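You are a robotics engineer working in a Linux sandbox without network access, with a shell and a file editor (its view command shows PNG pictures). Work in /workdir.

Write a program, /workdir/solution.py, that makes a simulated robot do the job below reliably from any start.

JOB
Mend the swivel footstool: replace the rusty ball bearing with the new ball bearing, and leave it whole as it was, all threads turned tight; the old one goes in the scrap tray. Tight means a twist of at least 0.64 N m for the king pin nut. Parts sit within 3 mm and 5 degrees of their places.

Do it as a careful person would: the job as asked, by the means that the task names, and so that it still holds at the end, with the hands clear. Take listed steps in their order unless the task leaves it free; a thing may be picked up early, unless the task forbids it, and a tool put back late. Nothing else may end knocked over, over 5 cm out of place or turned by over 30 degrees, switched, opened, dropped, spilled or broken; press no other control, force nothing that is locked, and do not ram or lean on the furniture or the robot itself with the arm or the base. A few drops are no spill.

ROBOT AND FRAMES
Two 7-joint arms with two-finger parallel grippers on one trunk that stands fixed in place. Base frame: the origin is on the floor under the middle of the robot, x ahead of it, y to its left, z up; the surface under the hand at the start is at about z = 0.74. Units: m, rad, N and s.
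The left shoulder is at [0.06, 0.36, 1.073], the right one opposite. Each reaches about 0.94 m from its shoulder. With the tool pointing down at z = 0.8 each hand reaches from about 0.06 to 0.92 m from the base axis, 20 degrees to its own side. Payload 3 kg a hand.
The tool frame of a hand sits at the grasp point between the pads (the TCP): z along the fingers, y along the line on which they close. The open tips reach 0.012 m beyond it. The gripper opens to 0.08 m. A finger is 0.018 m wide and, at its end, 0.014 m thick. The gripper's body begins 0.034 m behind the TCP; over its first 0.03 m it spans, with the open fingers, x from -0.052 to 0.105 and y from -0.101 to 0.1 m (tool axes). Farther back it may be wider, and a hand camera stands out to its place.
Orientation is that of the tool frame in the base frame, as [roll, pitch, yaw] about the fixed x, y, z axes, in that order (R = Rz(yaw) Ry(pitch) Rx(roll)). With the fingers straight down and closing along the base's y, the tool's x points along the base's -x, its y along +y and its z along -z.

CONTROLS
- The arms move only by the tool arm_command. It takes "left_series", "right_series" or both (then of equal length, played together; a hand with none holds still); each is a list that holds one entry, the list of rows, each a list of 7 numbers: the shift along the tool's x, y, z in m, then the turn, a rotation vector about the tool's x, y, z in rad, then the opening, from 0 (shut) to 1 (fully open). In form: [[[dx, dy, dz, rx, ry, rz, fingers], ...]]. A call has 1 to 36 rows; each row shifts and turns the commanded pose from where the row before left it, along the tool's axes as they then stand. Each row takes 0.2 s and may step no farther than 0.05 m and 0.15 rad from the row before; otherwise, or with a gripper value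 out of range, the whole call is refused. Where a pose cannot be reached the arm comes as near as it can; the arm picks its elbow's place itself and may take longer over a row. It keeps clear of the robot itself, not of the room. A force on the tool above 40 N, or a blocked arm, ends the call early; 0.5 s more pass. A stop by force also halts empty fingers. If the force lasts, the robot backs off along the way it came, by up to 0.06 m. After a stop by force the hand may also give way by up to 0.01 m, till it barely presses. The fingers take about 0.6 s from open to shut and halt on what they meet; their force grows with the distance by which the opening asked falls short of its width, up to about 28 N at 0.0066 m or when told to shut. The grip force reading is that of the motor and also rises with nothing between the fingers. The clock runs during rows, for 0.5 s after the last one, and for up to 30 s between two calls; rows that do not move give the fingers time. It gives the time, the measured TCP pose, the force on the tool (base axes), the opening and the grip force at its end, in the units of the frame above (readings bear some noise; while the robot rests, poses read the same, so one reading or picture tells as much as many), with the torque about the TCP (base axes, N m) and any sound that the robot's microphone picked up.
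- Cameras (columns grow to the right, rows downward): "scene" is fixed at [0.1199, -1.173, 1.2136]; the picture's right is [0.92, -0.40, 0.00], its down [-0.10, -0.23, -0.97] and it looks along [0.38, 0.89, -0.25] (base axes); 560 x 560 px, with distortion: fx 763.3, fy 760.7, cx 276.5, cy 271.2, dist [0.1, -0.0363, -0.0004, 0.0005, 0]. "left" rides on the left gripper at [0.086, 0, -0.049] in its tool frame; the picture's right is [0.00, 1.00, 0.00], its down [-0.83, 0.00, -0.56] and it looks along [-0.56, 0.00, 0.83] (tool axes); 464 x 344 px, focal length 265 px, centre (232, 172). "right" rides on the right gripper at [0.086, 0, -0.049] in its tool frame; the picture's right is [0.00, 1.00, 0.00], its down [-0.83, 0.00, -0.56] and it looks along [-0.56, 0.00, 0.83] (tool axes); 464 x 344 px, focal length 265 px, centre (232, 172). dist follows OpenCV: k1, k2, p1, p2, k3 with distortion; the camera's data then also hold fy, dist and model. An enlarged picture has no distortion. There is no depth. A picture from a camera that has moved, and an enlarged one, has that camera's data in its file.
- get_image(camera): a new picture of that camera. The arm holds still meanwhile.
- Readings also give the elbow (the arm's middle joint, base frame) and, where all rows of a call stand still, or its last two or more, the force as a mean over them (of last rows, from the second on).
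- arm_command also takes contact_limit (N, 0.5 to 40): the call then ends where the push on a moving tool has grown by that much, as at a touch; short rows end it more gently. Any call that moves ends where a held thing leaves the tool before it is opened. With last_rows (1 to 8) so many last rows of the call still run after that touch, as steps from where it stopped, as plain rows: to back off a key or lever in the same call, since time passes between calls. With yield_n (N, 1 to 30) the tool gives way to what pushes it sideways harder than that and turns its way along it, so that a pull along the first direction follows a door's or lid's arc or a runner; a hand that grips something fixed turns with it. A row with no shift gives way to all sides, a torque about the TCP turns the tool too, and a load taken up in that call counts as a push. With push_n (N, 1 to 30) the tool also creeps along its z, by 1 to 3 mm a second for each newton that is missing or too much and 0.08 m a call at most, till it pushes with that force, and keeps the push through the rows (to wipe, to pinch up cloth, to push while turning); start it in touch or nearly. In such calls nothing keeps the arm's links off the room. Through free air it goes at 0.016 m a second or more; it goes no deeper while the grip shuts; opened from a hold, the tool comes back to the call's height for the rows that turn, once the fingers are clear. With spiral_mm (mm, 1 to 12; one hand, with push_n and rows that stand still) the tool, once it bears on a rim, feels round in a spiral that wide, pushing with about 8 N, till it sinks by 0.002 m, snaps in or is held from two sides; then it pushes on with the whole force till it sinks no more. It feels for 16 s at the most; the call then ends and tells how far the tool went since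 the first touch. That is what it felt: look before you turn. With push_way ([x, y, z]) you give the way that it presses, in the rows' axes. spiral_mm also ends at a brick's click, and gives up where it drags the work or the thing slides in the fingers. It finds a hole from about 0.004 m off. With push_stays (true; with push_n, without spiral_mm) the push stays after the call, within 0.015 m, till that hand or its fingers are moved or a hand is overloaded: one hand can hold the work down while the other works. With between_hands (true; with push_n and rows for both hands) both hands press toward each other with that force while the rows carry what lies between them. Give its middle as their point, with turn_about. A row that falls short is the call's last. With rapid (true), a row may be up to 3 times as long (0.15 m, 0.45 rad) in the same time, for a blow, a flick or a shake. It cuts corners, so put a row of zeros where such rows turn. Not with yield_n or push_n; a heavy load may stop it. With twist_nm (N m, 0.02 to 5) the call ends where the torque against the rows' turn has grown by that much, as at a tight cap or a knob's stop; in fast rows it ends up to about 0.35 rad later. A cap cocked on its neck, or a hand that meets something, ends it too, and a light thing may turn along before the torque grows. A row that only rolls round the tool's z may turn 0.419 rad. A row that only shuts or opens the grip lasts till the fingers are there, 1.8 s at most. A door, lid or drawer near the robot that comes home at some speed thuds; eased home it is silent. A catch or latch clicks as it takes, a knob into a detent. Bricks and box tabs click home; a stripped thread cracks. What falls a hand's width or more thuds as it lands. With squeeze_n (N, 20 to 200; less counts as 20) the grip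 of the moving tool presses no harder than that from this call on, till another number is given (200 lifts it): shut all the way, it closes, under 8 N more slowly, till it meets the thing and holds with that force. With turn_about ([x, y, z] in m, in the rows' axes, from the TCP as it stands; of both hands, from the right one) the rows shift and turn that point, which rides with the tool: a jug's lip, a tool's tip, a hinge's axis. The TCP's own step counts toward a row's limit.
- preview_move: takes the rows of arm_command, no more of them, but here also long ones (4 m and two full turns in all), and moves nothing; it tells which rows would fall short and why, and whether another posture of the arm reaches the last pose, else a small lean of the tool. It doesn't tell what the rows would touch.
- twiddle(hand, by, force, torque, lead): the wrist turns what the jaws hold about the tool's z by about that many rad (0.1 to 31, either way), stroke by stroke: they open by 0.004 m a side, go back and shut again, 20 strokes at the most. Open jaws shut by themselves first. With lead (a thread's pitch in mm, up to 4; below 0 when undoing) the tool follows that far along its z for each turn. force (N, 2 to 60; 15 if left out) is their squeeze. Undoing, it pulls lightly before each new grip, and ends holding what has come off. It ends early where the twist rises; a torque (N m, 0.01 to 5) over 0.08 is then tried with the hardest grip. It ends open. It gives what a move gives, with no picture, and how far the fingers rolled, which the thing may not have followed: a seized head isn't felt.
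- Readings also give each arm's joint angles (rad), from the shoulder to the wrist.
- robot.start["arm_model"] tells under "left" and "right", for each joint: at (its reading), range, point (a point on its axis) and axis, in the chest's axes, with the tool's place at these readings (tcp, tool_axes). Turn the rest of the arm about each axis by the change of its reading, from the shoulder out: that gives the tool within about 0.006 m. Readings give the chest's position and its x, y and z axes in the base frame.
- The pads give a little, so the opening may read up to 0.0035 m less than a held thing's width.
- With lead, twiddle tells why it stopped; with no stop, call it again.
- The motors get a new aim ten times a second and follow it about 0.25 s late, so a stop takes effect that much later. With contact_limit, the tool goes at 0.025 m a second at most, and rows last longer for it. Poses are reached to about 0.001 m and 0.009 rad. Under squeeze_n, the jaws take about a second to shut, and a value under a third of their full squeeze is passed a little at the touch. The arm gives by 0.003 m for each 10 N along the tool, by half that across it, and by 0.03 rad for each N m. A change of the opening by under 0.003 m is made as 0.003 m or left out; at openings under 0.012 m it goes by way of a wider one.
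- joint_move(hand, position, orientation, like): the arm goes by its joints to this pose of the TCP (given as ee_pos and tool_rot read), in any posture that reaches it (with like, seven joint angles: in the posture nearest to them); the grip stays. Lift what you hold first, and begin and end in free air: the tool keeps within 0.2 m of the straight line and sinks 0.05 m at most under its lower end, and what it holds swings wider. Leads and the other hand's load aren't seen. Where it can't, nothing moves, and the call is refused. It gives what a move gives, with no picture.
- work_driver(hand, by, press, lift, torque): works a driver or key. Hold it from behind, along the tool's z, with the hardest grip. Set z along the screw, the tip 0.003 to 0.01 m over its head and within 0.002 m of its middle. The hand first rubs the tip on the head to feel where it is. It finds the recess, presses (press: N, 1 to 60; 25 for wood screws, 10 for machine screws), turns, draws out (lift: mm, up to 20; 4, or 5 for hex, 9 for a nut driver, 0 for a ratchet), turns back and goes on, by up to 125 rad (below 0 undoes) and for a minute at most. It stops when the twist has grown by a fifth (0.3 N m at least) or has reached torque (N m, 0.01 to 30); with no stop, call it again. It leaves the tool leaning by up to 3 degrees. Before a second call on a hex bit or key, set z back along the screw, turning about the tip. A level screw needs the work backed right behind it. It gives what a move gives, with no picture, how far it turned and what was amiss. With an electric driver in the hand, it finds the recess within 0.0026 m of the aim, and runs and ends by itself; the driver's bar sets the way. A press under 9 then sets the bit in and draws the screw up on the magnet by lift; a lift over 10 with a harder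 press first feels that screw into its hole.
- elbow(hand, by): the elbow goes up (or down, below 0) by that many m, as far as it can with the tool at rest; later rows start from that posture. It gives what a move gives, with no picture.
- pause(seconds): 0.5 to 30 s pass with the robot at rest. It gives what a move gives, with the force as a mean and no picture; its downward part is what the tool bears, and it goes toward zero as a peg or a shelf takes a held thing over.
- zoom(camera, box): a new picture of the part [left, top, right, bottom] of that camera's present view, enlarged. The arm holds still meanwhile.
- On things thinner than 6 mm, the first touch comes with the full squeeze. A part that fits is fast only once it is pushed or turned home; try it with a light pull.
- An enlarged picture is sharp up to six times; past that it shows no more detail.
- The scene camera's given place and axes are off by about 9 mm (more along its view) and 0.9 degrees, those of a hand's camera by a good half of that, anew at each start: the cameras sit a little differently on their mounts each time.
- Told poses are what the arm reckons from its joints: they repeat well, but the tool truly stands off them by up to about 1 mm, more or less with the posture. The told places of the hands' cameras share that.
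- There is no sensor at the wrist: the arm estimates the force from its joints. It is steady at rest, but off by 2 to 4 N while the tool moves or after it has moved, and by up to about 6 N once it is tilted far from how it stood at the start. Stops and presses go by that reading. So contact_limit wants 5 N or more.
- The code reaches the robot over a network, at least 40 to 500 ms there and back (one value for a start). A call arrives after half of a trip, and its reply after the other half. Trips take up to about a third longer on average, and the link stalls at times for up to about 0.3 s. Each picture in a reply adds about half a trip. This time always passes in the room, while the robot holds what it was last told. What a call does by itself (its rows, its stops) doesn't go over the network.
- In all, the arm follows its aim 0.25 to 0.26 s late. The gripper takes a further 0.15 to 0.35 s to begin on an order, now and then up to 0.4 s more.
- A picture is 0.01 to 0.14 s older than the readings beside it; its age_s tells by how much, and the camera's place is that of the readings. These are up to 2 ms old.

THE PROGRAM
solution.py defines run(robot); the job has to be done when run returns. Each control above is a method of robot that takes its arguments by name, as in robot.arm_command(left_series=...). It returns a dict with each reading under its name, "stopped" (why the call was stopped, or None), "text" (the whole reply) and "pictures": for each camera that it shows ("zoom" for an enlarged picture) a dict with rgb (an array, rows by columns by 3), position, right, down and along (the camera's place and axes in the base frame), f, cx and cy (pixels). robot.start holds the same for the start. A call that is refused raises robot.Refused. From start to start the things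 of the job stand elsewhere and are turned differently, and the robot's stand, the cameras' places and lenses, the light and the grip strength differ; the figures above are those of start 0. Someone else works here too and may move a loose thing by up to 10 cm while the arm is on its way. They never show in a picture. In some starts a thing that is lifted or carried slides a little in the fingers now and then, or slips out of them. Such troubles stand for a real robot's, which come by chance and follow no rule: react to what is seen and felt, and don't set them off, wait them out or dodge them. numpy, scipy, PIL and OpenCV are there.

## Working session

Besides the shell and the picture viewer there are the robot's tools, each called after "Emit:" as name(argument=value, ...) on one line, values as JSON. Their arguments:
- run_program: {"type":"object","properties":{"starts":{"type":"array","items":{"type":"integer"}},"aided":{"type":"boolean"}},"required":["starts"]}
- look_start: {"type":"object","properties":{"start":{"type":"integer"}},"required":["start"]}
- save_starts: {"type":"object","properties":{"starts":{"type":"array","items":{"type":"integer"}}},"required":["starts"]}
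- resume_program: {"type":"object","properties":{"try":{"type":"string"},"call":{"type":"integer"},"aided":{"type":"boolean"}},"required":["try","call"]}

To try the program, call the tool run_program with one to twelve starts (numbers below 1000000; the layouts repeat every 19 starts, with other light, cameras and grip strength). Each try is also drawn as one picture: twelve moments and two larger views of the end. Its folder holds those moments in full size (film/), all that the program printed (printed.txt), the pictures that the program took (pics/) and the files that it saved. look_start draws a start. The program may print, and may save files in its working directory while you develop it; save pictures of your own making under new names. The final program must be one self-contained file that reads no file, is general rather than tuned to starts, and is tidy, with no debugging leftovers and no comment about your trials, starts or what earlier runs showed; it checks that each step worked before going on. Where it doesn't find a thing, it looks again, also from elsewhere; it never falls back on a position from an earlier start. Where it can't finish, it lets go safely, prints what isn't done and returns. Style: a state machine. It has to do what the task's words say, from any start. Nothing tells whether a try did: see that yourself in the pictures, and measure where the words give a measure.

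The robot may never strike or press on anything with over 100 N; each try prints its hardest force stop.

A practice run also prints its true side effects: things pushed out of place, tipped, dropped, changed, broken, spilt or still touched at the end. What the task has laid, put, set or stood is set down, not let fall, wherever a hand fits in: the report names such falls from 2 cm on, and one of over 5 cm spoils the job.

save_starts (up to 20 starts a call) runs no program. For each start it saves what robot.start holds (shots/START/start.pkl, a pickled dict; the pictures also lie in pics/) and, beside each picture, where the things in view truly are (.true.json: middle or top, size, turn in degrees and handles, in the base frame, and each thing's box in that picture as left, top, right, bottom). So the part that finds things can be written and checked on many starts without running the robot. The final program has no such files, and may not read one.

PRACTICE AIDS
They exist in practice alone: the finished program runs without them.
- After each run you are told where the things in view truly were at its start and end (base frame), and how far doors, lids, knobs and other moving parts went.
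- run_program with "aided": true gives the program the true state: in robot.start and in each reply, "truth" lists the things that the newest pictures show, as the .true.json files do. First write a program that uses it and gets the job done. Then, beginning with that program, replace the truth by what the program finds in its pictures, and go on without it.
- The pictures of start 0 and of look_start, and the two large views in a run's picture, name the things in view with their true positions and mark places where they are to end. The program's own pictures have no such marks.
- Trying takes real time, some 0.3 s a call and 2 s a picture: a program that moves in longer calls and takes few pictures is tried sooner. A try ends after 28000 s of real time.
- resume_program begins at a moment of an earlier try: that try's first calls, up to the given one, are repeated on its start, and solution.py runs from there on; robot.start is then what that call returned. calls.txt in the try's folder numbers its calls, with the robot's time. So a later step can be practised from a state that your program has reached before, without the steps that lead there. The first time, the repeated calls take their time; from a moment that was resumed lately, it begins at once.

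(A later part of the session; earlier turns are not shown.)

```bash
cd /workdir; cat /tmp/lg.sh; for s in 59 60 61 62 63 64 65 66 67 68 69 70; do echo "== $s"; grep -a -E "INDUCED|SETBACK|STUCK" runs/042_start$s/log.txt | cut -c1-170 | head -14; done
```

```text
#!/bin/bash
# lg.sh run from to : condensed log
grep -a -v "^ *[0-9.]* p[0-9]* \(tint\|other way\|candidates\|SOUND\|sight left cross\|strokes\|weave\|press \|eased\)" /workdir/runs/$1/log.txt | awk -v a=${2:-0} -v b=${3:-99999} '$1>=a && $1<=b' | cut -c1-190
== 59
 106.6 p30 INDUCED DROP seat (534.9 470.1 932.1|13.1° t0.2) (535.0 470.1 939.8|13.2° t0.2) stool (784.9 167.2 884.1|-19.3° t0.0)
 110.7 p30 SETBACK the seat slipped out of the fingers 
 276.1 p52 SETBACK the spanner slipped out of the fingers 
 636.4 p77 SETBACK the new bearing is not where it was 
 683.6 p85 INDUCED DROP new bearing (784.8 167.7 898.5|-14.8° t0.3) (784.9 167.7 896.4|-14.6° t0.2) stool (785.5 167.8 884.6|-19.3° t0.0)
 688.4 p85 SETBACK the new bearing slipped out of the fingers 
 718.0 p89 INDUCED DROP ring (785.9 168.2 900.8|-14.7° t0.5) (785.7 168.2 896.7|-14.6° t0.3) stool (784.9 168.0 884.6|-19.3° t0.0)
 722.5 p89 SETBACK the ring slipped out of the fingers 
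1128.0 p114 SETBACK the jaw came off the nut 
1137.4 p116 SETBACK the spanner slipped out of the fingers 
== 60
 537.5 p61 INDUCED DROP ring (605.6 281.4 923.5|-8.0° t0.0) (605.8 281.7 919.7|-7.9° t0.1) stool (607.3 281.0 885.3|-7.9° t0.0)
 542.0 p61 SETBACK the ring slipped out of the fingers 
 597.5 p66 INDUCED DROP rusty bearing (460.5 5.7 822.2|-41.8° t0.1) (461.1 5.7 817.4|-41.7° t0.1) stool (607.3 281.0 885.3|-7.9° t0.0)
 602.3 p66 SETBACK the rusty bearing slipped out of the fingers 
 619.4 p70 SETBACK the rusty bearing is not where it was 
 700.0 p80 INDUCED DROP new bearing (607.1 281.8 899.5|-8.1° t0.2) (606.8 281.8 896.7|-8.0° t0.1) stool (606.6 281.6 885.3|-7.9° t0.0)
 704.4 p80 SETBACK the new bearing slipped out of the fingers 
== 61
 235.6 p48 SETBACK the spanner slipped out of the fingers 
 712.1 p76 INDUCED DROP ring (639.8 560.7 821.2|-130.6° t0.3) (640.2 560.6 817.6|-130.9° t0.1) stool (676.6 191.7 885.0|-85.4° t0.0)
 716.9 p76 SETBACK the ring slipped out of the fingers 
 730.6 p78 SETBACK the left arm was stopped: stopped in row 5 (left hand): the arm was blocked; the commanded pose is now the measured one 
 735.0 p80 SETBACK the left arm was stopped: stopped in row 6 (left hand): the arm was blocked (hand on something outside); the commanded pose is now the measured one 
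 739.1 p82 SETBACK the left arm was stopped: stopped in row 5 (left hand): the arm was blocked; the commanded pose is now the measured one 
 743.5 p84 SETBACK the left arm was stopped: stopped in row 5 (left hand): the arm was blocked; the commanded pose is now the measured one 
 747.7 p86 SETBACK the left arm was stopped: stopped in row 6 (left hand): the arm was blocked; the commanded pose is now the measured one 
 752.2 p88 SETBACK the left arm was stopped: stopped in row 6 (left hand): the arm was blocked; the commanded pose is now the measured one 
 757.6 p90 SETBACK the left arm was stopped: stopped in row 5 (left hand): the arm was blocked; the commanded pose is now the measured one 
 762.1 p92 SETBACK the left arm was stopped: stopped in row 6 (left hand): the arm was blocked (hand on something outside); the commanded pose is now the measured one 
 763.1 p92 SETBACK the left arm was stopped: stopped in row 2 (left hand): the arm was blocked (hand on something outside); the commanded pose is now the measured one 
 764.1 p92 SETBACK the left arm was stopped: stopped in row 2 (left hand): the arm was blocked; the commanded pose is now the measured one 
 768.7 p94 SETBACK the left arm was stopped: stopped in row 6 (left hand): the arm was blocked; the commanded pose is now the measured one 
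== 62
 115.1 p31 SETBACK the seat finds no rest there 
 120.8 p31 INDUCED DROP seat (460.0 410.2 853.7|7.2° t16.1) (459.1 410.0 854.3|7.5° t0.2) stool (769.8 298.5 883.9|-81.8° t0.0)
 125.0 p31 SETBACK the seat slipped out of the fingers 
 629.1 p73 INDUCED DROP rusty bearing (539.8 -35.7 938.0|29.4° t0.4) (539.2 -35.8 932.7|29.6° t0.5) stool (770.4 298.7 884.9|-81.8° t0.0)
 633.4 p73 SETBACK the rusty bearing slipped out of the fingers 
 729.2 p87 SETBACK the new bearing slipped out of the fingers 
 745.0 p91 SETBACK the new bearing is not where it was 
 789.3 p102 SETBACK the new bearing is not where it was 
 811.4 p106 SETBACK the new bearing is not where it was 
 901.6 p118 SETBACK the new bearing is not where it was 
 915.7 p122 SETBACK the new bearing is not where it was 
1011.9 p139 INDUCED DROP ring (769.3 298.5 907.4|-4.8° t0.7) (769.6 298.5 903.7|-4.8° t0.0) stool (770.2 298.7 884.9|-81.8° t0.0)
1016.6 p139 SETBACK the ring slipped out of the fingers 
1322.1 p159 SETBACK the spanner slipped out of the fingers 
== 63
 515.6 p58 INDUCED DROP nut (684.8 575.0 822.3|19.0° t0.2) (684.8 574.9 817.3|-11.0° t0.2) stool (579.5 327.8 884.6|-43.3° t0.0)
 520.2 p58 SETBACK the nut slipped out of the fingers 
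 544.9 p71 INDUCED DROP cross (578.1 328.9 922.5|7.8° t0.3) (578.2 328.4 918.1|-37.5° t0.2) stool (579.5 327.8 884.6|-43.3° t0.0)
 549.5 p71 SETBACK the cross slipped out of the fingers 
 623.7 p80 INDUCED DROP rusty bearing (578.4 328.5 922.8|1.9° t0.2) (577.6 328.3 919.0|1.7° t0.0) stool (579.5 327.8 884.6|-43.3° t0.0)
 628.1 p80 SETBACK the rusty bearing slipped out of the fingers 
 753.0 p94 SETBACK the cross slipped out of the fingers 
1039.1 p113 SETBACK the spanner slipped out of the fingers 
1071.2 p119 SETBACK the spanner slipped out of the fingers 
== 64
 673.8 p70 INDUCED DROP rusty bearing (461.2 -10.6 938.1|47.0° t0.1) (460.7 -11.1 932.9|46.8° t0.0) stool (584.9 172.3 884.5|-18.9° t0.0)
 678.7 p70 SETBACK the rusty bearing slipped out of the fingers 
 816.5 p84 INDUCED DROP new bearing (657.2 -1.6 942.2|-26.9° t0.2) (657.7 -1.7 937.0|-27.0° t0.1) stool (584.9 172.3 884.5|-18.9° t0.0)
 821.1 p84 SETBACK the new bearing slipped out of the fingers 
 910.6 p92 INDUCED DROP ring (456.1 153.3 942.4|-137.6° t0.2) (455.0 153.1 938.3|-137.3° t0.2) stool (585.2 172.4 884.5|-18.9° t0.0)
 915.7 p92 SETBACK the ring slipped out of the fingers 
1300.5 p119 SETBACK the right arm was stopped: stopped in row 12 (right hand): the arm was blocked; the commanded pose is now the measured one 
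1328.7 p123 SETBACK the right arm fell short of its way 
1352.2 p127 SETBACK the right arm fell short of its way 
1380.4 p131 SETBACK the right arm fell short of its way 
1406.3 p135 SETBACK the right arm fell short of its way 
1441.8 p139 SETBACK the right arm fell short of its way 
1471.2 p143 SETBACK the right arm fell short of its way 
1478.1 p145 SETBACK the spanner slipped out of the fingers 
== 65
 210.2 p47 SETBACK the spanner slipped out of the fingers 
 623.2 p74 SETBACK the rusty bearing slipped out of the fingers 
 641.5 p76 INDUCED DROP rusty bearing (570.1 209.5 935.4|-18.1° t0.0) (569.6 209.3 931.4|-18.1° t0.1) stool (586.5 232.2 884.9|-42.6° t0.0)
 646.0 p76 SETBACK the rusty bearing slipped out of the fingers 
 846.2 p164 STUCK the rusty bearing is nowhere to be seen
1335.3 p202 INDUCED DROP seat (354.2 544.1 811.3|32.4° t0.1) (354.6 544.0 819.9|32.3° t0.0) stool (585.3 232.4 884.9|-42.6° t0.0)
1339.7 p202 SETBACK the seat slipped out of the fingers 
== 66
 114.2 p30 INDUCED DROP seat (444.4 604.6 958.7|32.3° t0.1) (444.0 604.6 966.8|32.1° t0.2) stool (681.9 330.5 884.0|-91.7° t0.0)
 118.6 p30 SETBACK the seat slipped out of the fingers 
 281.2 p54 SETBACK the spanner slipped out of the fingers 
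 752.5 p83 INDUCED DROP ring (399.7 185.3 879.8|-177.5° t0.1) (399.7 185.5 874.9|-177.6° t0.1) stool (681.3 334.5 884.7|-91.7° t0.0)
 757.1 p83 SETBACK the ring slipped out of the fingers 
 828.4 p90 INDUCED DROP rusty bearing (444.5 -10.1 936.9|45.9° t0.2) (445.0 -10.4 931.9|45.9° t0.0) stool (681.3 334.5 884.7|-91.7° t0.0)
 833.0 p90 SETBACK the rusty bearing slipped out of the fingers 
1040.2 p124 SETBACK the nut is not where it was 
1382.5 p156 SETBACK the spanner slipped out of the fingers 
== 67
 191.8 p47 SETBACK the jaw did not go onto the nut 
 227.5 p51 SETBACK the jaw did not go onto the nut 
 368.8 p61 SETBACK the jaw did not go onto the nut 
 753.4 p84 INDUCED DROP rusty bearing (586.6 212.6 935.4|-15.0° t0.1) (586.0 213.3 931.4|-14.9° t0.2) stool (637.1 348.5 884.4|-120.8° t0.0)
 758.3 p84 SETBACK the rusty bearing slipped out of the fingers 
 830.2 p92 INDUCED DROP new bearing (655.6 269.5 942.9|-10.2° t0.4) (655.7 269.0 939.2|-9.8° t0.3) stool (637.1 348.5 884.4|-120.8° t0.0)
 834.7 p92 SETBACK the new bearing slipped out of the fingers 
 890.1 p99 SETBACK the new bearing is not where it was 
 957.7 p109 INDUCED DROP ring (638.4 348.9 907.1|-1.2° t0.2) (637.3 348.9 903.5|-1.1° t0.2) stool (636.8 348.4 884.4|-120.8° t0.0)
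 962.4 p109 SETBACK the ring slipped out of the fingers 
1249.3 p129 SETBACK the jaw did not go onto the nut 
1277.3 p133 SETBACK the jaw did not go onto the nut 
1315.4 p137 SETBACK the jaw did not go onto the nut 
== 68
 109.2 p30 INDUCED DROP seat (683.1 239.4 945.9|-45.9° t0.2) (683.3 239.9 954.3|-46.2° t0.0) stool (683.3 239.7 884.0|-82.1° t0.0)
 113.7 p30 SETBACK the seat slipped out of the fingers 
 697.2 p74 INDUCED DROP rusty bearing (564.7 -86.3 937.7|22.4° t0.2) (565.1 -86.2 932.2|22.2° t0.4) stool (682.9 242.5 885.1|-82.1° t0.0)
 702.0 p74 SETBACK the rusty bearing slipped out of the fingers 
 810.2 p86 INDUCED DROP ring (682.9 242.7 952.2|-10.9° t0.2) (683.0 243.1 946.8|-11.0° t0.1) stool (683.2 242.8 885.1|-82.1° t0.0)
 814.7 p86 SETBACK the ring slipped out of the fingers 
== 69
 732.5 p76 INDUCED DROP new bearing (707.3 240.1 944.8|-5.9° t0.6) (706.6 240.0 940.7|-5.7° t0.1) stool (681.9 348.3 884.7|-93.4° t0.0)
 737.2 p76 SETBACK the new bearing slipped out of the fingers 
 815.4 p84 INDUCED DROP ring (682.5 347.9 949.0|-1.5° t0.2) (682.5 348.1 943.7|-1.3° t0.2) stool (682.3 348.8 884.7|-93.4° t0.0)
 820.2 p84 SETBACK the ring slipped out of the fingers 
 880.8 p92 INDUCED DROP nut (681.1 349.2 907.4|103.0° t0.5) (680.9 349.4 902.2|73.8° t0.1) stool (681.6 349.9 884.7|-93.4° t0.0)
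 885.3 p92 SETBACK the nut slipped out of the fingers 
1081.0 p102 SETBACK the spanner slipped out of the fingers 
== 70
 318.2 p54 SETBACK the spanner sits badly in the fingers 
 750.1 p78 INDUCED DROP rusty bearing (531.1 158.6 933.5|-22.1° t0.4) (530.9 157.9 930.6|-22.1° t0.3) stool (580.7 259.2 884.4|-39.0° t0.0)
 755.1 p78 SETBACK the rusty bearing slipped out of the fingers 
 879.2 p95 INDUCED DROP new bearing (580.2 260.8 900.1|-10.6° t0.5) (580.5 260.5 896.8|-11.0° t0.1) stool (580.5 260.4 884.4|-39.0° t0.0)
 883.8 p95 SETBACK the new bearing slipped out of the fingers 
```

```bash
cd /workdir; /tmp/lg.sh 042_start59 225 290; echo ------; /tmp/lg.sh 042_start59 1060 1150; echo -----; /tmp/lg.sh 042_start61 180 245; echo ------; /tmp/lg.sh 042_start62 1290 1330; echo -----;  /tmp/lg.sh 042_start63 1010 1080
```

```text
 231.4 p50 jaw in 1.5 [ 2.1  3.8 -1.4]
 231.4 p51 grip spanner (-82.2 -3.1 -4.9|180.0° t1.4) q0.96 slide [-0.1 -0.3  0. ] 0.2° w 0.0175 TRUE(837 244 883 -125.0° tilt 2)
 231.4 p51 jaw offset [1.12 0.66 0.12] turn -0.1
 239.8 p51 steady True (720.3 119.3 889.6|36.5° t37.8) (720.5 119.2 891.2|36.0° t38.0) 0.6234225450042715
 260.2 p51 twists [0.   0.74 1.47 1.44 1.31 1.29 0.99 0.97 0.59 0.22 0.19 0.44 0.24 0.36 0.36] to 45.0° right [-5.2 -6.5 32.2] widths [0.  0.3 0.3 0.3 0.  0.  0.  0.  0.  0.  0.  0.  0.  0. 
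 261.2 p52 grip spanner (-82.2 -3.2 -5.9|-180.0° t0.8) q0.97 slide [-0.1 -0.3  0. ] -0.5° w 0.0175 TRUE(767 258 884 -80.0° tilt 3)
 261.2 p52 slid [-1.02  1.65]
 269.9 p52 STATE unscrew_nut call 182 real 391 rss 115
 276.1 p52 left STOP stopped in row 3 (left hand): the held thing left the tool; the commanded pose is now the measured one (757.9 274.4 937.5|83.0° t1.6) [-0.7  0.  -1. ]
 276.1 p52 SETBACK the spanner slipped out of the fingers 
 276.1 p52 STATE recover call 186 real 406 rss 115
 281.7 p54 sight left spanner (742.1 217.8 751.7|-103.5° t3.8) q0.92 off [-1.6  0.6  3. ] TRUE(764 306 745 -104.0° tilt 179)
 287.5 p55 sight left spanner (742.3 218.1 750.4|-103.9° t2.9) q0.96 off [ 0.2  0.3 -1.3] TRUE(764 306 745 -104.0° tilt 179)
 287.5 p55 both views (742.3 217.5 748.9|-103.6° t3.2) [0.89 0.95] low -0.7
------
1060.0 p108 STATE tighten_nut call 492 real 1393 rss 146
1062.0 p109 grip spanner (-81.6 2.8 -6.2|-179.1° t1.0) q0.93 slide [0.4 2.  0. ] 0.9° w 0.0175 TRUE(805 406 929 31.0° tilt 179)
1070.4 p110 sight left nut (784.0 166.8 884.4|59.5° t0.2) q0.91 off [ 0.1 -0.6  0. ] TRUE(784 167 880 120.0° tilt 0)
1074.2 p111 grip spanner (-81.8 2.8 -5.7|-178.8° t1.3) q0.96 slide [-0.2  0.3  0. ] 0.3° w 0.0175 TRUE(762 280 898 -76.0° tilt 178)
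1087.1 p111 jaw in 1.4 [-0.6  3.7 -1.7]
1087.1 p112 grip spanner (-81.8 2.4 -5.9|-178.8° t1.3) q0.97 slide [-0.  -0.3  0. ] -0.1° w 0.0175 TRUE(762 257 884 -76.0° tilt 178)
1087.1 p112 jaw offset [1.3  0.67 0.12] turn 0.1
1095.8 p112 steady True (720.8 117.9 889.5|35.7° t38.2) (721.3 117.2 891.5|35.8° t38.0) 0.622891867516511
1111.1 p112 twists [0.   0.32 0.49 0.67 0.88 0.93 1.08 1.06 1.3  1.24] to 22.3° right [ 1.6  5.9 31.2] widths [0.  0.  0.  0.  0.3 0.3 0.3 0.3 0.3]
1112.5 p113 grip spanner (-81.7 1.9 -5.1|-178.5° t1.8) q0.91 slide [ 0.1 -0.4  0. ] 0.5° w 0.0175 TRUE(792 260 884 -94.0° tilt 178)
1112.5 p113 slid [0.41 1.44]
1128.0 p114 sight left nut (785.6 173.0 884.2|41.0° t0.2) q1.00 off [ 1.2  4.8 -0.2] TRUE(785 173 880 101.0° tilt 0)
1128.0 p114 jaw offset [-4.02 -2.83  0.65] turn 0.3
1128.0 p114 SETBACK the jaw came off the nut 
1128.0 p114 STATE recover call 538 real 1538 rss 146
1128.0 p114 STATE tidy call 538 real 1538 rss 146
1128.0 p114 STATE tighten_nut call 538 real 1538 rss 146
1128.0 p114 STATE tighten_nut call 538 real 1538 rss 146
1129.2 p115 grip spanner (-78.1 1.5 7.8|-179.2° t10.8) q0.14 slide [ 3.6 -1.7 -0.1] 9.5° w 0.0168 TRUE(744 205 924 -77.0° tilt 161)
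1134.1 p116 grip spanner (-70.4 7.7 -41.2|-178.9° t24.3) q0.14 slide [ 0.9  4.8 -0.7] -25.6° w 0.0168 TRUE(754 393 780 -148.0° tilt 161)
1137.4 p116 left STOP stopped in row 6 (left hand): the held thing left the tool; the commanded pose is now the measured one (762.1 394.7 761.9|32.8° t1.2) [-0.1  1.2 -0.8]
1137.4 p116 SETBACK the spanner slipped out of the fingers 
1137.4 p116 STATE recover call 545 real 1548 rss 146
1145.8 p118 sight left spanner (679.9 342.7 748.8|-147.3° t1.3) q0.86 off [-0.5  0.   0.2] TRUE(757 390 745 -148.0° tilt 179)
-----
 184.0 p43 lowered False -1.0 tips 0.6
 185.7 p43 closed on spanner 0.0175 32.9 (-82.5 -2.3 -6.5|179.8° t0.2) [ 0.  -0.9  0.4]
 196.1 p44 grip spanner (-82.4 -3.1 -6.6|-179.7° t0.7) q0.94 slide [-0.  -0.3  0. ] -0.0° w 0.0175 TRUE(470 5 784 -168.0° tilt 1)
 199.9 p44 set down spanner False 1.2 (379.9 -14.9 746.4|-167.8° t0.0)
 204.6 p45 sight right spanner (380.0 -15.3 746.4|-168.2° t0.1) q0.99 off [ 0.  -0.1  0. ] TRUE(470 5 745 -168.0° tilt 1)
 215.3 p46 sight left spanner (380.8 -13.4 747.5|-168.6° t0.3) q0.97 off [0.8 1.8 1.1] TRUE(470 5 745 -168.0° tilt 1)
 220.4 p46 lowered False 1.1 tips 2.6
 222.1 p46 closed on spanner 0.0173 32.8 (-81.9 -2.3 -8.6|180.0° t0.3) [-0.3  0.8  1.2]
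 224.7 p46 STATE loosen_nut call 139 real 280 rss 117
 226.8 p47 grip spanner (-82.2 -2.7 -6.6|179.3° t1.2) q0.87 slide [-0.1 -1.4  0. ] 1.4° w 0.0173 TRUE(470 6 930 -168.0° tilt 1)
 231.5 p48 sight left nut (676.8 189.3 884.7|34.4° t0.2) q0.88 off [-0.2 -0.2 -0.3] TRUE(677 189 880 -85.0° tilt 0)
 235.6 p48 left STOP stopped in row 3 (left hand): the held thing left the tool; the commanded pose is now the measured one (781.9 179.3 908.9|-11.0° t1.8) [0.1 0.7 0.7]
 235.6 p48 SETBACK the spanner slipped out of the fingers 
 235.6 p48 STATE recover call 147 real 294 rss 117
 244.7 p50 sight left spanner (727.0 188.9 754.9|164.1° t0.8) q0.76 off [ 0.3 -0.3 -0.3] TRUE(817 165 762 165.0° tilt 17)
------
1300.8 p157 twists [0.   0.54 0.83 0.98 0.91 1.07 1.21 1.24] to 15.5° right [-0.3  1.9 31.5] widths [0. 0. 0. 0. 0. 0. 0.]
1302.0 p158 grip spanner (-83.5 -3.4 -6.5|179.1° t0.7) q0.95 slide [ 0.  -0.8  0. ] 0.5° w 0.0172 TRUE(798 387 880 -108.0° tilt 1)
1302.0 p158 slid [-0.76  1.57]
1318.0 p159 sight left nut (769.7 298.6 884.1|-2.0° t0.3) q0.82 off [ 0.6 -1.4  0. ] TRUE(769 299 880 58.0° tilt 0)
1318.0 p159 jaw offset [-0.68  1.37 -0.07] turn -2.5
1318.0 p159 STATE return_spanner call 679 real 1699 rss 115
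1322.1 p159 left STOP stopped in row 12 (left hand): the held thing left the tool; the commanded pose is now the measured one (535.9 98.2 938.8|-8.0° t0.6) [-1.2 -1.   0.6]
1322.1 p159 SETBACK the spanner slipped out of the fingers 
1322.1 p159 STATE recover call 681 real 1702 rss 115
1324.1 p161 sight left spanner (459.1 113.5 751.4|-178.9° t1.7) q0.96 off [-0.2 -0.1 -3. ] TRUE(549 118 745 -178.0° tilt 1)
-----
1018.1 p110 left STOP the twist at the wrist rose to the torque asked for (578.5 328.2 889.9|-81.8° t0.5) [-1.   1.  -0.6]
1018.1 p110 twiddle 14.523900481543265 (578.5 328.2 889.9|-81.8° t0.5) 0.0276 0.0 the twist at the wrist rose to the torque asked for 13.84 7
1024.6 p111 sight left nut (579.2 327.9 883.9|10.1° t0.1) q0.96 off [-0.2  0.1 -0.6] TRUE(579 328 880 10.0° tilt 0)
1024.6 p111 STATE tighten_nut call 499 real 1365 rss 125
1030.0 p113 sight left spanner (534.5 523.1 747.6|-125.7° t0.2) q0.91 off [ 0.  -0.2  1.2] TRUE(587 598 745 -125.0° tilt 1)
1035.7 p113 lowered False 0.6 tips 2.1
1037.2 p113 closed on spanner 0.0172 33.5 (-82.6 -2.8 -7.8|-179.8° t0.1) [0.8 0.5 1.3]
1039.1 p113 left STOP stopped in row 8 (left hand): the held thing left the tool; the commanded pose is now the measured one (579.7 590.9 779.8|54.1° t0.1) [ 0.7 -0.1 -1.7]
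1039.1 p113 SETBACK the spanner slipped out of the fingers 
1039.1 p113 STATE recover call 509 real 1378 rss 125
1046.1 p115 sight left spanner (534.6 522.6 747.2|-126.0° t0.4) q0.95 off [-0.4 -0.1  0.5] TRUE(588 598 745 -125.0° tilt 1)
1053.3 p116 sight left spanner (536.4 522.1 754.8|-125.4° t9.1) q0.97 off [ 1.8 -0.4  7.5] TRUE(588 598 745 -125.0° tilt 1)
1053.3 p116 both views (534.7 522.5 746.7|-125.9° t0.6) [0.93 0.91] low 0.1
1058.2 p117 STATE tidy call 519 real 1396 rss 125
1058.2 p117 STATE tighten_nut call 519 real 1396 rss 125
1062.6 p119 sight left spanner (534.5 522.6 747.6|-125.9° t0.1) q0.90 off [-0.1  0.1  1.2] TRUE(588 598 745 -125.0° tilt 1)
1067.3 p119 lowered False 0.6 tips 2.1
1068.9 p119 closed on spanner 0.0172 33.1 (-82.0 -2.5 -7.6|-180.0° t0.1) [ 1.  -0.1  0.5]
1071.2 p119 left STOP stopped in row 10 (left hand): the held thing left the tool; the commanded pose is now the measured one (580.8 590.4 786.8|54.1° t0.1) [ 1.7  0.3 -1. ]
1071.2 p119 SETBACK the spanner slipped out of the fingers 
1071.2 p119 STATE recover call 527 real 1408 rss 125
1078.0 p121 sight left spanner (536.3 519.9 748.4|-124.7° t0.7) q0.97 off [-0.5 -0.3 -0.7] TRUE(588 596 745 -124.0° tilt 1)
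```

```bash
cd /workdir; /tmp/lg.sh 042_start61 690 790; echo ------; /tmp/lg.sh 042_start64 1230 1385
```

```text
 693.4 p76 sight left ring (675.5 192.1 869.0|-10.3° t0.3) q0.90 off [-1.1  0.3  1.9] TRUE(676 192 862 -76.0° tilt 0)
 699.4 p76 lowered False -0.6 tips 120.4
 701.6 p76 closed on ring 0.0553 32.9 (-0.2 0.4 -3.6|-0.3° t0.2) [0.2 1.4 0.7]
 712.1 p76 INDUCED DROP ring (639.8 560.7 821.2|-130.6° t0.3) (640.2 560.6 817.6|-130.9° t0.1) stool (676.6 191.7 885.0|-85.4° t0.0)
 716.9 p76 SETBACK the ring slipped out of the fingers 
 716.9 p76 STATE recover call 324 real 963 rss 143
 728.2 p78 sight left ring (639.4 561.3 751.7|0.0° t0.2) q1.00 off [ 0.6  0.2 -3.9] TRUE(639 561 744 163.0° tilt 0)
 730.6 p78 left STOP stopped in row 5 (left hand): the arm was blocked; the commanded pose is now the measured one (639.2 548.6 1049.2|45.6° t24.0) [-0.1  1.6  0.1]
 730.6 p78 SETBACK the left arm was stopped: stopped in row 5 (left hand): the arm was blocked; the commanded pose is now the measured one 
 730.6 p78 STATE recover call 332 real 974 rss 143
 732.4 p80 sight left ring (639.2 561.1 751.7|0.0° t0.2) q1.00 off [ 0.5  0.2 -4. ] TRUE(639 561 744 163.0° tilt 0)
 735.0 p80 left STOP stopped in row 6 (left hand): the arm was blocked (hand on something outside); the commanded pose is now the measured one (640.4 543.7 1049.7|50.3° t24.0) [-0.3  1.7  1.
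 735.0 p80 SETBACK the left arm was stopped: stopped in row 6 (left hand): the arm was blocked (hand on something outside); the commanded pose is now the measured one 
 735.0 p80 STATE recover call 336 real 979 rss 143
 736.7 p82 sight left ring (639.1 560.8 751.6|0.0° t0.2) q1.00 off [ 0.6  0.1 -3.9] TRUE(639 561 744 163.0° tilt 0)
 739.1 p82 left STOP stopped in row 5 (left hand): the arm was blocked; the commanded pose is now the measured one (639.1 549.6 1050.6|44.9° t24.1) [0.3 1.7 0.2]
 739.1 p82 SETBACK the left arm was stopped: stopped in row 5 (left hand): the arm was blocked; the commanded pose is now the measured one 
 739.1 p82 STATE recover call 340 real 983 rss 143
 740.9 p84 sight left ring (639.0 561.0 751.3|-0.0° t0.2) q1.00 off [ 0.4  0.1 -3.6] TRUE(639 561 744 163.0° tilt 0)
 743.5 p84 left STOP stopped in row 5 (left hand): the arm was blocked; the commanded pose is now the measured one (641.2 545.3 1049.9|47.9° t23.9) [-1.2  1.7  0.7]
 743.5 p84 SETBACK the left arm was stopped: stopped in row 5 (left hand): the arm was blocked; the commanded pose is now the measured one 
 743.5 p84 STATE recover call 344 real 988 rss 143
 745.1 p86 sight left ring (640.2 561.0 751.6|-0.0° t0.2) q1.00 off [ 0.7  0.1 -3.8] TRUE(639 561 744 163.0° tilt 0)
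 747.7 p86 left STOP stopped in row 6 (left hand): the arm was blocked; the commanded pose is now the measured one (641.0 543.2 1049.4|50.3° t24.0) [-0.1  1.4  1.3]
 747.7 p86 SETBACK the left arm was stopped: stopped in row 6 (left hand): the arm was blocked; the commanded pose is now the measured one 
 747.7 p86 STATE recover call 348 real 993 rss 143
 749.4 p88 sight left ring (639.7 560.6 751.7|-0.0° t0.2) q1.00 off [ 0.6  0.1 -3.9] TRUE(639 561 744 163.0° tilt 0)
 752.2 p88 left STOP stopped in row 6 (left hand): the arm was blocked; the commanded pose is now the measured one (642.5 538.7 1049.4|53.4° t23.9) [ 0.   1.4 -0.1]
 752.2 p88 SETBACK the left arm was stopped: stopped in row 6 (left hand): the arm was blocked; the commanded pose is now the measured one 
 752.2 p88 STATE recover call 352 real 998 rss 143
 755.2 p90 sight left ring (639.6 561.2 751.9|0.0° t0.1) q1.00 off [ 0.6  0.3 -3.3] TRUE(639 561 744 163.0° tilt 0)
 757.6 p90 left STOP stopped in row 5 (left hand): the arm was blocked; the commanded pose is now the measured one (639.9 549.1 1049.2|45.1° t23.9) [0.5 2.2 0.6]
 757.6 p90 SETBACK the left arm was stopped: stopped in row 5 (left hand): the arm was blocked; the commanded pose is now the measured one 
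 757.6 p90 STATE recover call 357 real 1003 rss 143
 759.4 p92 sight left ring (639.8 561.2 751.7|-0.0° t0.3) q1.00 off [ 0.5  0.  -4. ] TRUE(639 561 744 163.0° tilt 0)
 762.1 p92 left STOP stopped in row 6 (left hand): the arm was blocked (hand on something outside); the commanded pose is now the measured one (641.9 537.7 1049.0|54.6° t24.0) [-0.1  1.9  1.
 762.1 p92 SETBACK the left arm was stopped: stopped in row 6 (left hand): the arm was blocked (hand on something outside); the commanded pose is now the measured one 
 762.1 p92 STATE recover call 361 real 1008 rss 143
 763.1 p92 left STOP stopped in row 2 (left hand): the arm was blocked (hand on something outside); the commanded pose is now the measured one (642.8 538.5 1050.0|52.5° t24.2) [-0.6  1.2  0.
 763.1 p92 SETBACK the left arm was stopped: stopped in row 2 (left hand): the arm was blocked (hand on something outside); the commanded pose is now the measured one 
 763.1 p92 STATE recover call 362 real 1009 rss 143
 764.1 p92 left STOP stopped in row 2 (left hand): the arm was blocked; the commanded pose is now the measured one (642.2 540.7 1050.3|51.1° t24.1) [ 0.2  0.  -0.1]
 764.1 p92 SETBACK the left arm was stopped: stopped in row 2 (left hand): the arm was blocked; the commanded pose is now the measured one 
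 764.1 p92 STATE recover call 363 real 1009 rss 143
 766.0 p94 sight left ring (639.2 561.1 751.4|0.0° t0.2) q1.00 off [ 0.5  0.2 -3.7] TRUE(639 561 744 163.0° tilt 0)
 768.7 p94 left STOP stopped in row 6 (left hand): the arm was blocked; the commanded pose is now the measured one (641.6 541.9 1049.8|50.6° t24.1) [-0.2  2.8  0.2]
 768.7 p94 SETBACK the left arm was stopped: stopped in row 6 (left hand): the arm was blocked; the commanded pose is now the measured one 
 768.7 p94 STATE recover call 367 real 1014 rss 143
 771.5 p96 sight left ring (639.7 561.4 751.6|0.0° t0.2) q1.00 off [ 0.5  0.1 -3.8] TRUE(639 561 744 163.0° tilt 0)
 774.0 p96 left STOP stopped in row 6 (left hand): the arm was blocked; the commanded pose is now the measured one (641.0 545.0 1049.3|48.5° t23.9) [0.3 0.4 0.2]
 774.0 p96 SETBACK the left arm was stopped: stopped in row 6 (left hand): the arm was blocked; the commanded pose is now the measured one 
 774.0 p96 STATE recover call 372 real 1020 rss 143
 775.7 p98 sight left ring (639.1 561.0 751.6|-0.0° t0.2) q1.00 off [ 0.5  0.2 -4. ] TRUE(639 561 744 163.0° tilt 0)
 778.4 p98 left STOP stopped in row 6 (left hand): the arm was blocked (hand on something outside); the commanded pose is now the measured one (641.1 541.3 1049.0|52.3° t23.9) [-0.6  2.   0.
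 778.4 p98 SETBACK the left arm was stopped: stopped in row 6 (left hand): the arm was blocked (hand on something outside); the commanded pose is now the measured one 
 778.4 p98 STATE recover call 376 real 1025 rss 143
 780.2 p100 sight left ring (639.3 561.3 751.3|0.0° t0.2) q1.00 off [ 0.5  0.2 -3.9] TRUE(639 561 744 163.0° tilt 0)
 783.0 p100 left STOP stopped in row 6 (left hand): the arm was blocked (hand on something outside); the commanded pose is now the measured one (642.3 540.2 1049.4|51.3° t24.3) [-1.5  2.2  0
 783.0 p100 SETBACK the left arm was stopped: stopped in row 6 (left hand): the arm was blocked (hand on something outside); the commanded pose is now the measured one 
 783.0 p100 STATE recover call 380 real 1031 rss 143
 783.0 p100 STUCK it does not come right
 783.0 p100 STATE finish call 380 real 1031 rss 143
 786.6 p100 ELBOW left 0.178 (360.7 450.5 1059.0|0.1° t0.3) [0.417, -0.932, -0.641, 2.749, -0.529, 1.257, 0.176]
 787.7 p100 ELBOW left 0.176 (359.8 449.8 1060.4|0.2° t0.2) [0.417, -0.929, -0.634, 2.744, -0.525, 1.267, 0.178]
 787.7 p100 FINISH ['the rusty bearing is not in the tray', 'the new bearing is not in the stool', 'the nut is not tightened', 'the spanner is not back in its place', 'the seat is not back o
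 787.7 p100 END real 1034
------
1234.0 p114 lowered False 0.8 tips 2.3
1236.0 p114 closed on spanner 0.0174 24.7 (-81.5 -2.2 -8.0|179.9° t0.2) [-0.7 -1.3  1.3]
1238.7 p114 STATE tighten_nut call 560 real 1571 rss 161
1240.8 p115 grip spanner (-81.3 -2.8 -6.1|179.9° t1.4) q0.80 slide [ 0.3 -0.6 -0.1] 1.4° w 0.0174 TRUE(619 430 929 -143.0° tilt 1)
1245.0 p116 sight left nut (585.3 172.6 884.0|-5.6° t0.1) q0.83 off [-0.2  0.2  0.3] TRUE(585 173 880 114.0° tilt 0)
1249.2 p117 grip spanner (-81.3 -2.8 -6.5|179.8° t1.2) q0.89 slide [ 0.  -0.1  0. ] -0.3° w 0.0174 TRUE(697 198 899 -171.0° tilt 3)
1261.0 p117 jaw in 1.2 [ 3.2  0.2 -2.5]
1261.0 p118 grip spanner (-81.3 -3.1 -6.3|179.9° t1.3) q0.94 slide [ 0.  -0.1  0. ] 0.1° w 0.0174 TRUE(676 189 883 -171.0° tilt 2)
1261.0 p118 jaw offset [0.86 0.69 0.1 ] turn -0.0
1269.0 p118 steady True (530.0 115.1 889.3|45.0° t38.1) (529.9 114.8 890.4|45.3° t38.0) 0.4769132738980143
1283.0 p118 twists [0.   0.35 0.6  0.83 0.87 1.06 1.13 1.1 ] to 16.0° right [-5.6 -6.8 34. ] widths [0.  0.1 0.2 0.2 0.2 0.4 0.4]
1284.5 p119 grip spanner (-81.0 -3.8 -5.9|179.6° t1.6) q0.94 slide [ 0.3 -1.2  0. ] 0.4° w 0.0174 TRUE(678 170 883 178.0° tilt 2)
1284.5 p119 slid [1.21 0.29]
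1300.5 p119 right STOP stopped in row 12 (right hand): the arm was blocked; the commanded pose is now the measured one (361.1 -453.6 1025.1|6.2° t25.9) [ 1.5 -0.1  1.1]
1300.5 p119 SETBACK the right arm was stopped: stopped in row 12 (right hand): the arm was blocked; the commanded pose is now the measured one 
1300.5 p119 STATE recover call 597 real 1701 rss 161
1300.5 p119 STATE tidy call 597 real 1701 rss 161
1300.5 p119 STATE tighten_nut call 597 real 1701 rss 161
1300.5 p119 STATE tighten_nut call 597 real 1701 rss 161
1301.6 p120 grip spanner (-81.0 -3.5 -6.0|179.8° t1.5) q0.81 slide [ 0.3 -0.6  0. ] 0.3° w 0.0174 TRUE(698 175 929 178.0° tilt 2)
1306.3 p121 sight left nut (585.3 172.9 884.0|-15.3° t0.1) q0.78 off [-1.2  0.  -0.1] TRUE(585 173 880 105.0° tilt 0)
1310.7 p122 grip spanner (-81.0 -3.4 -5.9|179.7° t1.6) q0.91 slide [ 0.  -0.2  0. ] 0.0° w 0.0174 TRUE(636 275 899 -120.0° tilt 2)
1322.6 p122 jaw in 1.7 [ 2.3  6.7 -1.9]
1322.6 p123 grip spanner (-81.2 -3.1 -5.6|179.4° t1.7) q0.90 slide [-0.1 -0.1  0. ] 0.2° w 0.0174 TRUE(630 254 883 -120.0° tilt 2)
1322.6 p123 jaw offset [-0.61  1.53  0.02] turn -0.1
1323.9 p123 REACH right (473.3 58.7 960.4|45.4° t38.0) (361.2 -453.4 1025.1|6.2° t25.9) ['row 1 (row 1: joint 3, 6, 7 at its end (1 is at the shoulder); short by 0.044 m and 0.07 rad)']
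1323.9 p123 SHORT right (473.3 58.7 960.4|45.4° t38.0) (361.2 -453.4 1025.1|6.2° t25.9) [2.32, 0.473, -2.876, 2.641, -2.623, -0.592, 2.093]
1328.7 p123 SETBACK the right arm fell short of its way 
1328.7 p123 STATE recover call 616 real 1751 rss 161
1328.7 p123 STATE tidy call 616 real 1751 rss 161
1328.7 p123 STATE tighten_nut call 616 real 1751 rss 161
1328.7 p123 STATE tighten_nut call 616 real 1751 rss 161
1329.8 p124 grip spanner (-81.1 -3.2 -5.8|-179.9° t1.6) q0.90 slide [-0.1  0.8  0. ] 0.1° w 0.0174 TRUE(635 272 929 -120.0° tilt 2)
1332.6 p125 sight left nut (585.4 172.8 884.1|44.6° t0.1) q0.84 off [ 0.1 -0.1  0.1] TRUE(585 173 880 105.0° tilt 0)
1336.8 p126 grip spanner (-81.0 -3.1 -5.8|179.8° t1.6) q0.92 slide [ 0.1 -0.3  0. ] -0.0° w 0.0174 TRUE(638 275 899 -121.0° tilt 2)
1346.1 p126 jaw in 1.3 [-2.   0.  -2.6]
1346.1 p127 grip spanner (-81.2 -2.8 -5.6|179.5° t1.7) q0.93 slide [-0.1 -0.1  0. ] 0.2° w 0.0174 TRUE(631 254 883 -120.0° tilt 2)
1346.1 p127 jaw offset [ 0.94  0.79 -0.55] turn -0.2
1347.4 p127 REACH right (473.3 58.6 960.4|45.4° t38.0) (361.1 -453.6 1025.1|6.2° t25.9) ['row 1 (row 1: joint 3, 6, 7 at its end (1 is at the shoulder); short by 0.044 m and 0.07 rad)']
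1347.4 p127 SHORT right (473.3 58.6 960.4|45.4° t38.0) (361.1 -453.6 1025.1|6.2° t25.9) [2.32, 0.473, -2.876, 2.641, -2.623, -0.592, 2.093]
1352.2 p127 SETBACK the right arm fell short of its way 
1352.2 p127 STATE recover call 633 real 1796 rss 161
1352.2 p127 STATE tidy call 633 real 1796 rss 161
1352.2 p127 STATE tighten_nut call 633 real 1796 rss 161
1352.2 p127 STATE tighten_nut call 633 real 1796 rss 161
1353.3 p128 grip spanner (-81.2 -2.9 -5.7|179.9° t1.7) q0.85 slide [-0.1  0.3  0. ] 0.1° w 0.0174 TRUE(637 274 929 -120.0° tilt 2)
1356.1 p129 sight left nut (585.3 172.9 884.1|44.5° t0.1) q0.85 off [-0.1  0.1  0. ] TRUE(585 173 880 105.0° tilt 0)
1360.3 p130 grip spanner (-81.0 -2.9 -5.8|179.8° t1.6) q0.89 slide [ 0.1 -0.1  0. ] -0.1° w 0.0174 TRUE(638 275 898 -121.0° tilt 2)
1374.3 p130 jaw in 1.5 [ 0.1  2.9 -2.7]
1374.3 p131 grip spanner (-81.1 -3.1 -5.7|179.9° t1.7) q0.90 slide [-0.1 -0.   0. ] 0.1° w 0.0174 TRUE(632 253 883 -121.0° tilt 2)
1374.3 p131 jaw offset [1.05 0.95 0.09] turn -0.2
1375.6 p131 REACH right (473.3 58.7 960.4|45.4° t38.0) (361.1 -453.5 1025.1|6.2° t25.9) ['row 1 (row 1: joint 3, 6, 7 at its end (1 is at the shoulder); short by 0.044 m and 0.07 rad)']
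1375.6 p131 SHORT right (473.3 58.7 960.4|45.4° t38.0) (361.1 -453.5 1025.1|6.2° t25.9) [2.32, 0.473, -2.878, 2.641, -2.623, -0.592, 2.093]
1380.4 p131 SETBACK the right arm fell short of its way 
1380.4 p131 STATE recover call 654 real 1839 rss 161
1380.4 p131 STATE tidy call 654 real 1839 rss 161
1380.4 p131 STATE tighten_nut call 654 real 1839 rss 161
1380.4 p131 STATE tighten_nut call 654 real 1839 rss 161
1381.5 p132 grip spanner (-81.1 -3.2 -5.8|-179.9° t1.6) q0.90 slide [-0.1  0.1 -0. ] 0.0° w 0.0174 TRUE(637 272 928 -121.0° tilt 2)
1384.3 p133 sight left nut (585.4 172.8 884.2|44.6° t0.2) q0.85 off [ 0.1 -0.2  0.1] TRUE(585 173 880 105.0° tilt 0)
```

```bash
cd /workdir; for r in 034 035 036 042; do for d in runs/${r}_start*; do [ -f $d/log.txt ] && echo "$d slips: $(grep -a -c 'held thing left' $d/log.txt) spanner: $(grep -a -c 'spanner slipped' $d/log.txt) tips: $(grep -a -B1 'closed on spanner' $d/log.txt | grep -a -o 'tips [0-9.-]*' | cut -d' ' -f2 | tr '\n' ' ')"; done; done; diff <(sed -n '/def take/,/def lift/p' /tmp/src_036/p5_bench.py) <(sed -n '/def take/,/def lift/p' src/p5_bench.py) | head -90
```

```text
runs/034_start2 slips: 0 spanner: 0 tips: 
runs/034_start20 slips: 0 spanner: 0 tips: 
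runs/034_start27 slips: 0 spanner: 0 tips: 
runs/034_start29 slips: 0 spanner: 0 tips: 
runs/035_start2 slips: 2 spanner: 1 tips: 1.7 5.5 2.1 1.9 1.2 
runs/035_start20 slips: 0 spanner: 0 tips: 1.6 1.9 1.4 1.6 
runs/035_start27 slips: 1 spanner: 1 tips: 2.1 2.2 1.4 
runs/035_start29 slips: 2 spanner: 0 tips: 1.2 2.0 
runs/036_start40 slips: 2 spanner: 0 tips: 1.2 1.2 1.8 1.7 
runs/036_start43 slips: 0 spanner: 0 tips: 1.5 1.9 2.3 2.2 
runs/036_start46 slips: 1 spanner: 0 tips: 2.1 1.6 1.6 2.1 
runs/036_start48 slips: 0 spanner: 0 tips: 1.2 0.7 
runs/036_start50 slips: 0 spanner: 0 tips: 1.7 1.7 
runs/036_start51 slips: 1 spanner: 1 tips: 1.8 0.9 1.7 1.9 
runs/036_start53 slips: 1 spanner: 1 tips: 1.8 1.8 1.3 3.5 1.7 1.4 
runs/036_start54 slips: 1 spanner: 1 tips: 2.4 1.1 
runs/036_start55 slips: 1 spanner: 0 tips: 2.0 2.6 
runs/036_start56 slips: 3 spanner: 1 tips: 1.6 2.3 2.0 1.6 2.1 1.0 
runs/036_start57 slips: 0 spanner: 0 tips: 2.0 0.2 2.2 1.8 2.0 1.3 2.3 1.9 
runs/036_start58 slips: 0 spanner: 0 tips: 2.2 1.8 2.3 1.6 
runs/042_start59 slips: 2 spanner: 2 tips: 1.3 1.1 0.7 1.9 3.2 1.5 2.1 
runs/042_start60 slips: 0 spanner: 0 tips: 2.0 0.6 
runs/042_start61 slips: 1 spanner: 1 tips: 0.6 2.6 5.6 1.1 
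runs/042_start62 slips: 2 spanner: 1 tips: 1.6 2.5 1.8 4.4 2.5 7.9 1.2 2.8 
runs/042_start63 slips: 3 spanner: 2 tips: 2.1 1.1 2.1 2.1 0.3 
runs/042_start64 slips: 2 spanner: 2 tips: 0.8 1.8 2.3 18.3 2.1 
runs/042_start65 slips: 2 spanner: 1 tips: 2.1 2.2 2.1 1.2 2.0 
runs/042_start66 slips: 2 spanner: 2 tips: 0.6 0.9 137.2 2.2 0.8 1.6 0.5 
runs/042_start67 slips: 0 spanner: 0 tips: 2.2 2.0 1.1 
runs/042_start68 slips: 0 spanner: 0 tips: 1.1 1.2 
runs/042_start69 slips: 1 spanner: 1 tips: 1.6 2.1 3.5 1.1 
runs/042_start70 slips: 0 spanner: 0 tips: 1.7 1.4 1.3 1.4 2.5 
3d2
<         makeshift = all(angle_between(grip, proper) > 0.01 for proper in thing.grips)
13,15c12,62
<         hand = raised(hand, max(0.0, TABLE + TIP_GAP - tip_height(hand, arm.opening)))
<         self.lower_fingers(arm, thing, hand, 0.025 if thing is self.seat else thing.height + 0.006)
<         held = inverse(arm.pose) @ thing.place
---
>         depth = 0.025 if thing is self.seat else thing.height + 0.006
>         self.lower_fingers(arm, thing, off_table(hand, arm.opening), depth)
>         self.shut_fingers(arm, thing, thing.place, thing.width - 0.004, thing.width + 0.005)
>         arm.makeshift = not any(np.allclose(grip, proper) for proper in thing.grips)
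> 
>     def plan_pinch(self):
>         """The best pinch across the spanner, however it lies: the arm, its pose, and the grip that this amounts to."""
>         spanner, plans = self.spanner, []
>         yaw = bearing_to((0, 0), spanner.place[:3, 0])
>         for arm, along, way, shallow in product(self.arms, np.linspace(0.006, -0.194, 21), (0, pi), (0.0, 0.006)):
>             point = transform(spanner.place, (along, 0, 0))
>             hands = [off_table(pose(*point, yaw + way, radians(lean)) @ pose(z=shallow), 0.0)
>                      for lean in range(-32, 33, 8)]
>             costs = self.rate_hands(arm, hands, spanner, 0.0, spanner.width_at(along) + 0.014, 0.712)
>             costs += 100 * (shallow + max(0.0, along)) + 8 * abs(along - spanner.MIDDLE)
>             plans += [(cost, arm, hand, pose(along, yaw=way))
>                       for cost, hand in zip(costs, hands) if np.isfinite(cost) and not arm.load]
>         return min(plans, key=lambda plan: plan[0])[1:] if plans else None
> 
>     def pinch(self, arm, hand, grip):
>         """Lifts the spanner out of a tight spot by a pinch, which only serves to lay it out in the open."""
>         spanner, place, width = self.spanner, self.spanner.place, self.spanner.width_at(grip[0, 3])
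>         log("pinch", arm.side, fmt(hand), "along %.0f" % (1000 * grip[0, 3]), "of", fmt(place))  #dbg
>         spanner.failed_grips.append(hand)
>         arm.opening = width + 0.014
>         self.use(arm, hand @ pose(z=spanner.standoff))
>         spanner.lose(place)
>         self.lower_fingers(arm, spanner, hand, 0.035, 0.02)
>         self.shut_fingers(arm, spanner, place, spanner.least_width, width + 0.004)
>         arm.makeshift = True
>         self.lift(arm)
>         arm.held = inverse(grip)
> 
>     def lower_fingers(self, arm, thing, hand, depth, slack=0.0035):
>         """Lowers the open fingers round the thing by this depth, or by this much less if they meet something."""
>         self.approach(arm, hand @ pose(z=depth))
>         arm.trim(hand @ pose(z=depth), 0.0007)
>         for _ in range(2):
>             touched = arm.feel(-hand[:3, 2] * arm.short_of(hand), 6.0, 0.0012)
>             if not touched or arm.short_of(hand) < 0.0035:
>                 break
>         log("lowered", touched, "%.1f" % (1000 * arm.short_of(hand)), "tips %.1f" % (1000 * (tip_height(arm.pose, arm.opening) - TABLE)))  #dbg
>         if touched and arm.short_of(hand) > slack:
>             arm.go(arm.aim @ pose(z=0.04))
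>             raise Setback(f"the fingers came down on top of the {thing.name}")
>         if touched:
>             arm.go(arm.pose @ pose(z=0.0012))
> 
>     def shut_fingers(self, arm, thing, place, least, most):
>         """Shuts the fingers on the thing at this place; it is in hand if they stop between these widths."""
>         held, opening = inverse(arm.pose) @ place, arm.opening
18,19c65,66
<         if not -0.004 < arm.width - thing.width < 0.005:
<             arm.set_fingers(thing.width + 0.018)
---
>         if not least < arm.width < most:
>             arm.set_fingers(opening)
22,23c69,70
<         arm.load, arm.held, arm.makeshift = thing, held, makeshift
<         thing.failed_grips = []
---
>         arm.load, arm.held = thing, held
>         thing.place, thing.failed_grips = place, []
25,38c72
<             thing.home = thing.place
< 
<     def lower_fingers(self, arm, thing, hand, depth):
<         """Lowers the open fingers round the thing by this depth, feeling for anything in their way."""
<         arm.settle(hand @ pose(z=depth), 0.0007)
<         for _ in range(2):
<             touched = arm.feel(-hand[:3, 2] * arm.short_of(hand), 6.0, 0.0012)
<             if not touched or arm.short_of(hand) < 0.0035:
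<                 log("lowered", touched, "%.1f" % (1000 * arm.short_of(hand)), "tips %.1f" % (1000 * (tip_height(arm.pose, arm.opening) - TABLE)))  #dbg
<                 if touched:
<                     arm.go(arm.pose @ pose(z=0.0012))
<                 return
<         arm.go(arm.aim @ pose(z=0.04))
<         raise Setback(f"the fingers came down on top of the {thing.name}")
---
>             thing.home = place
```

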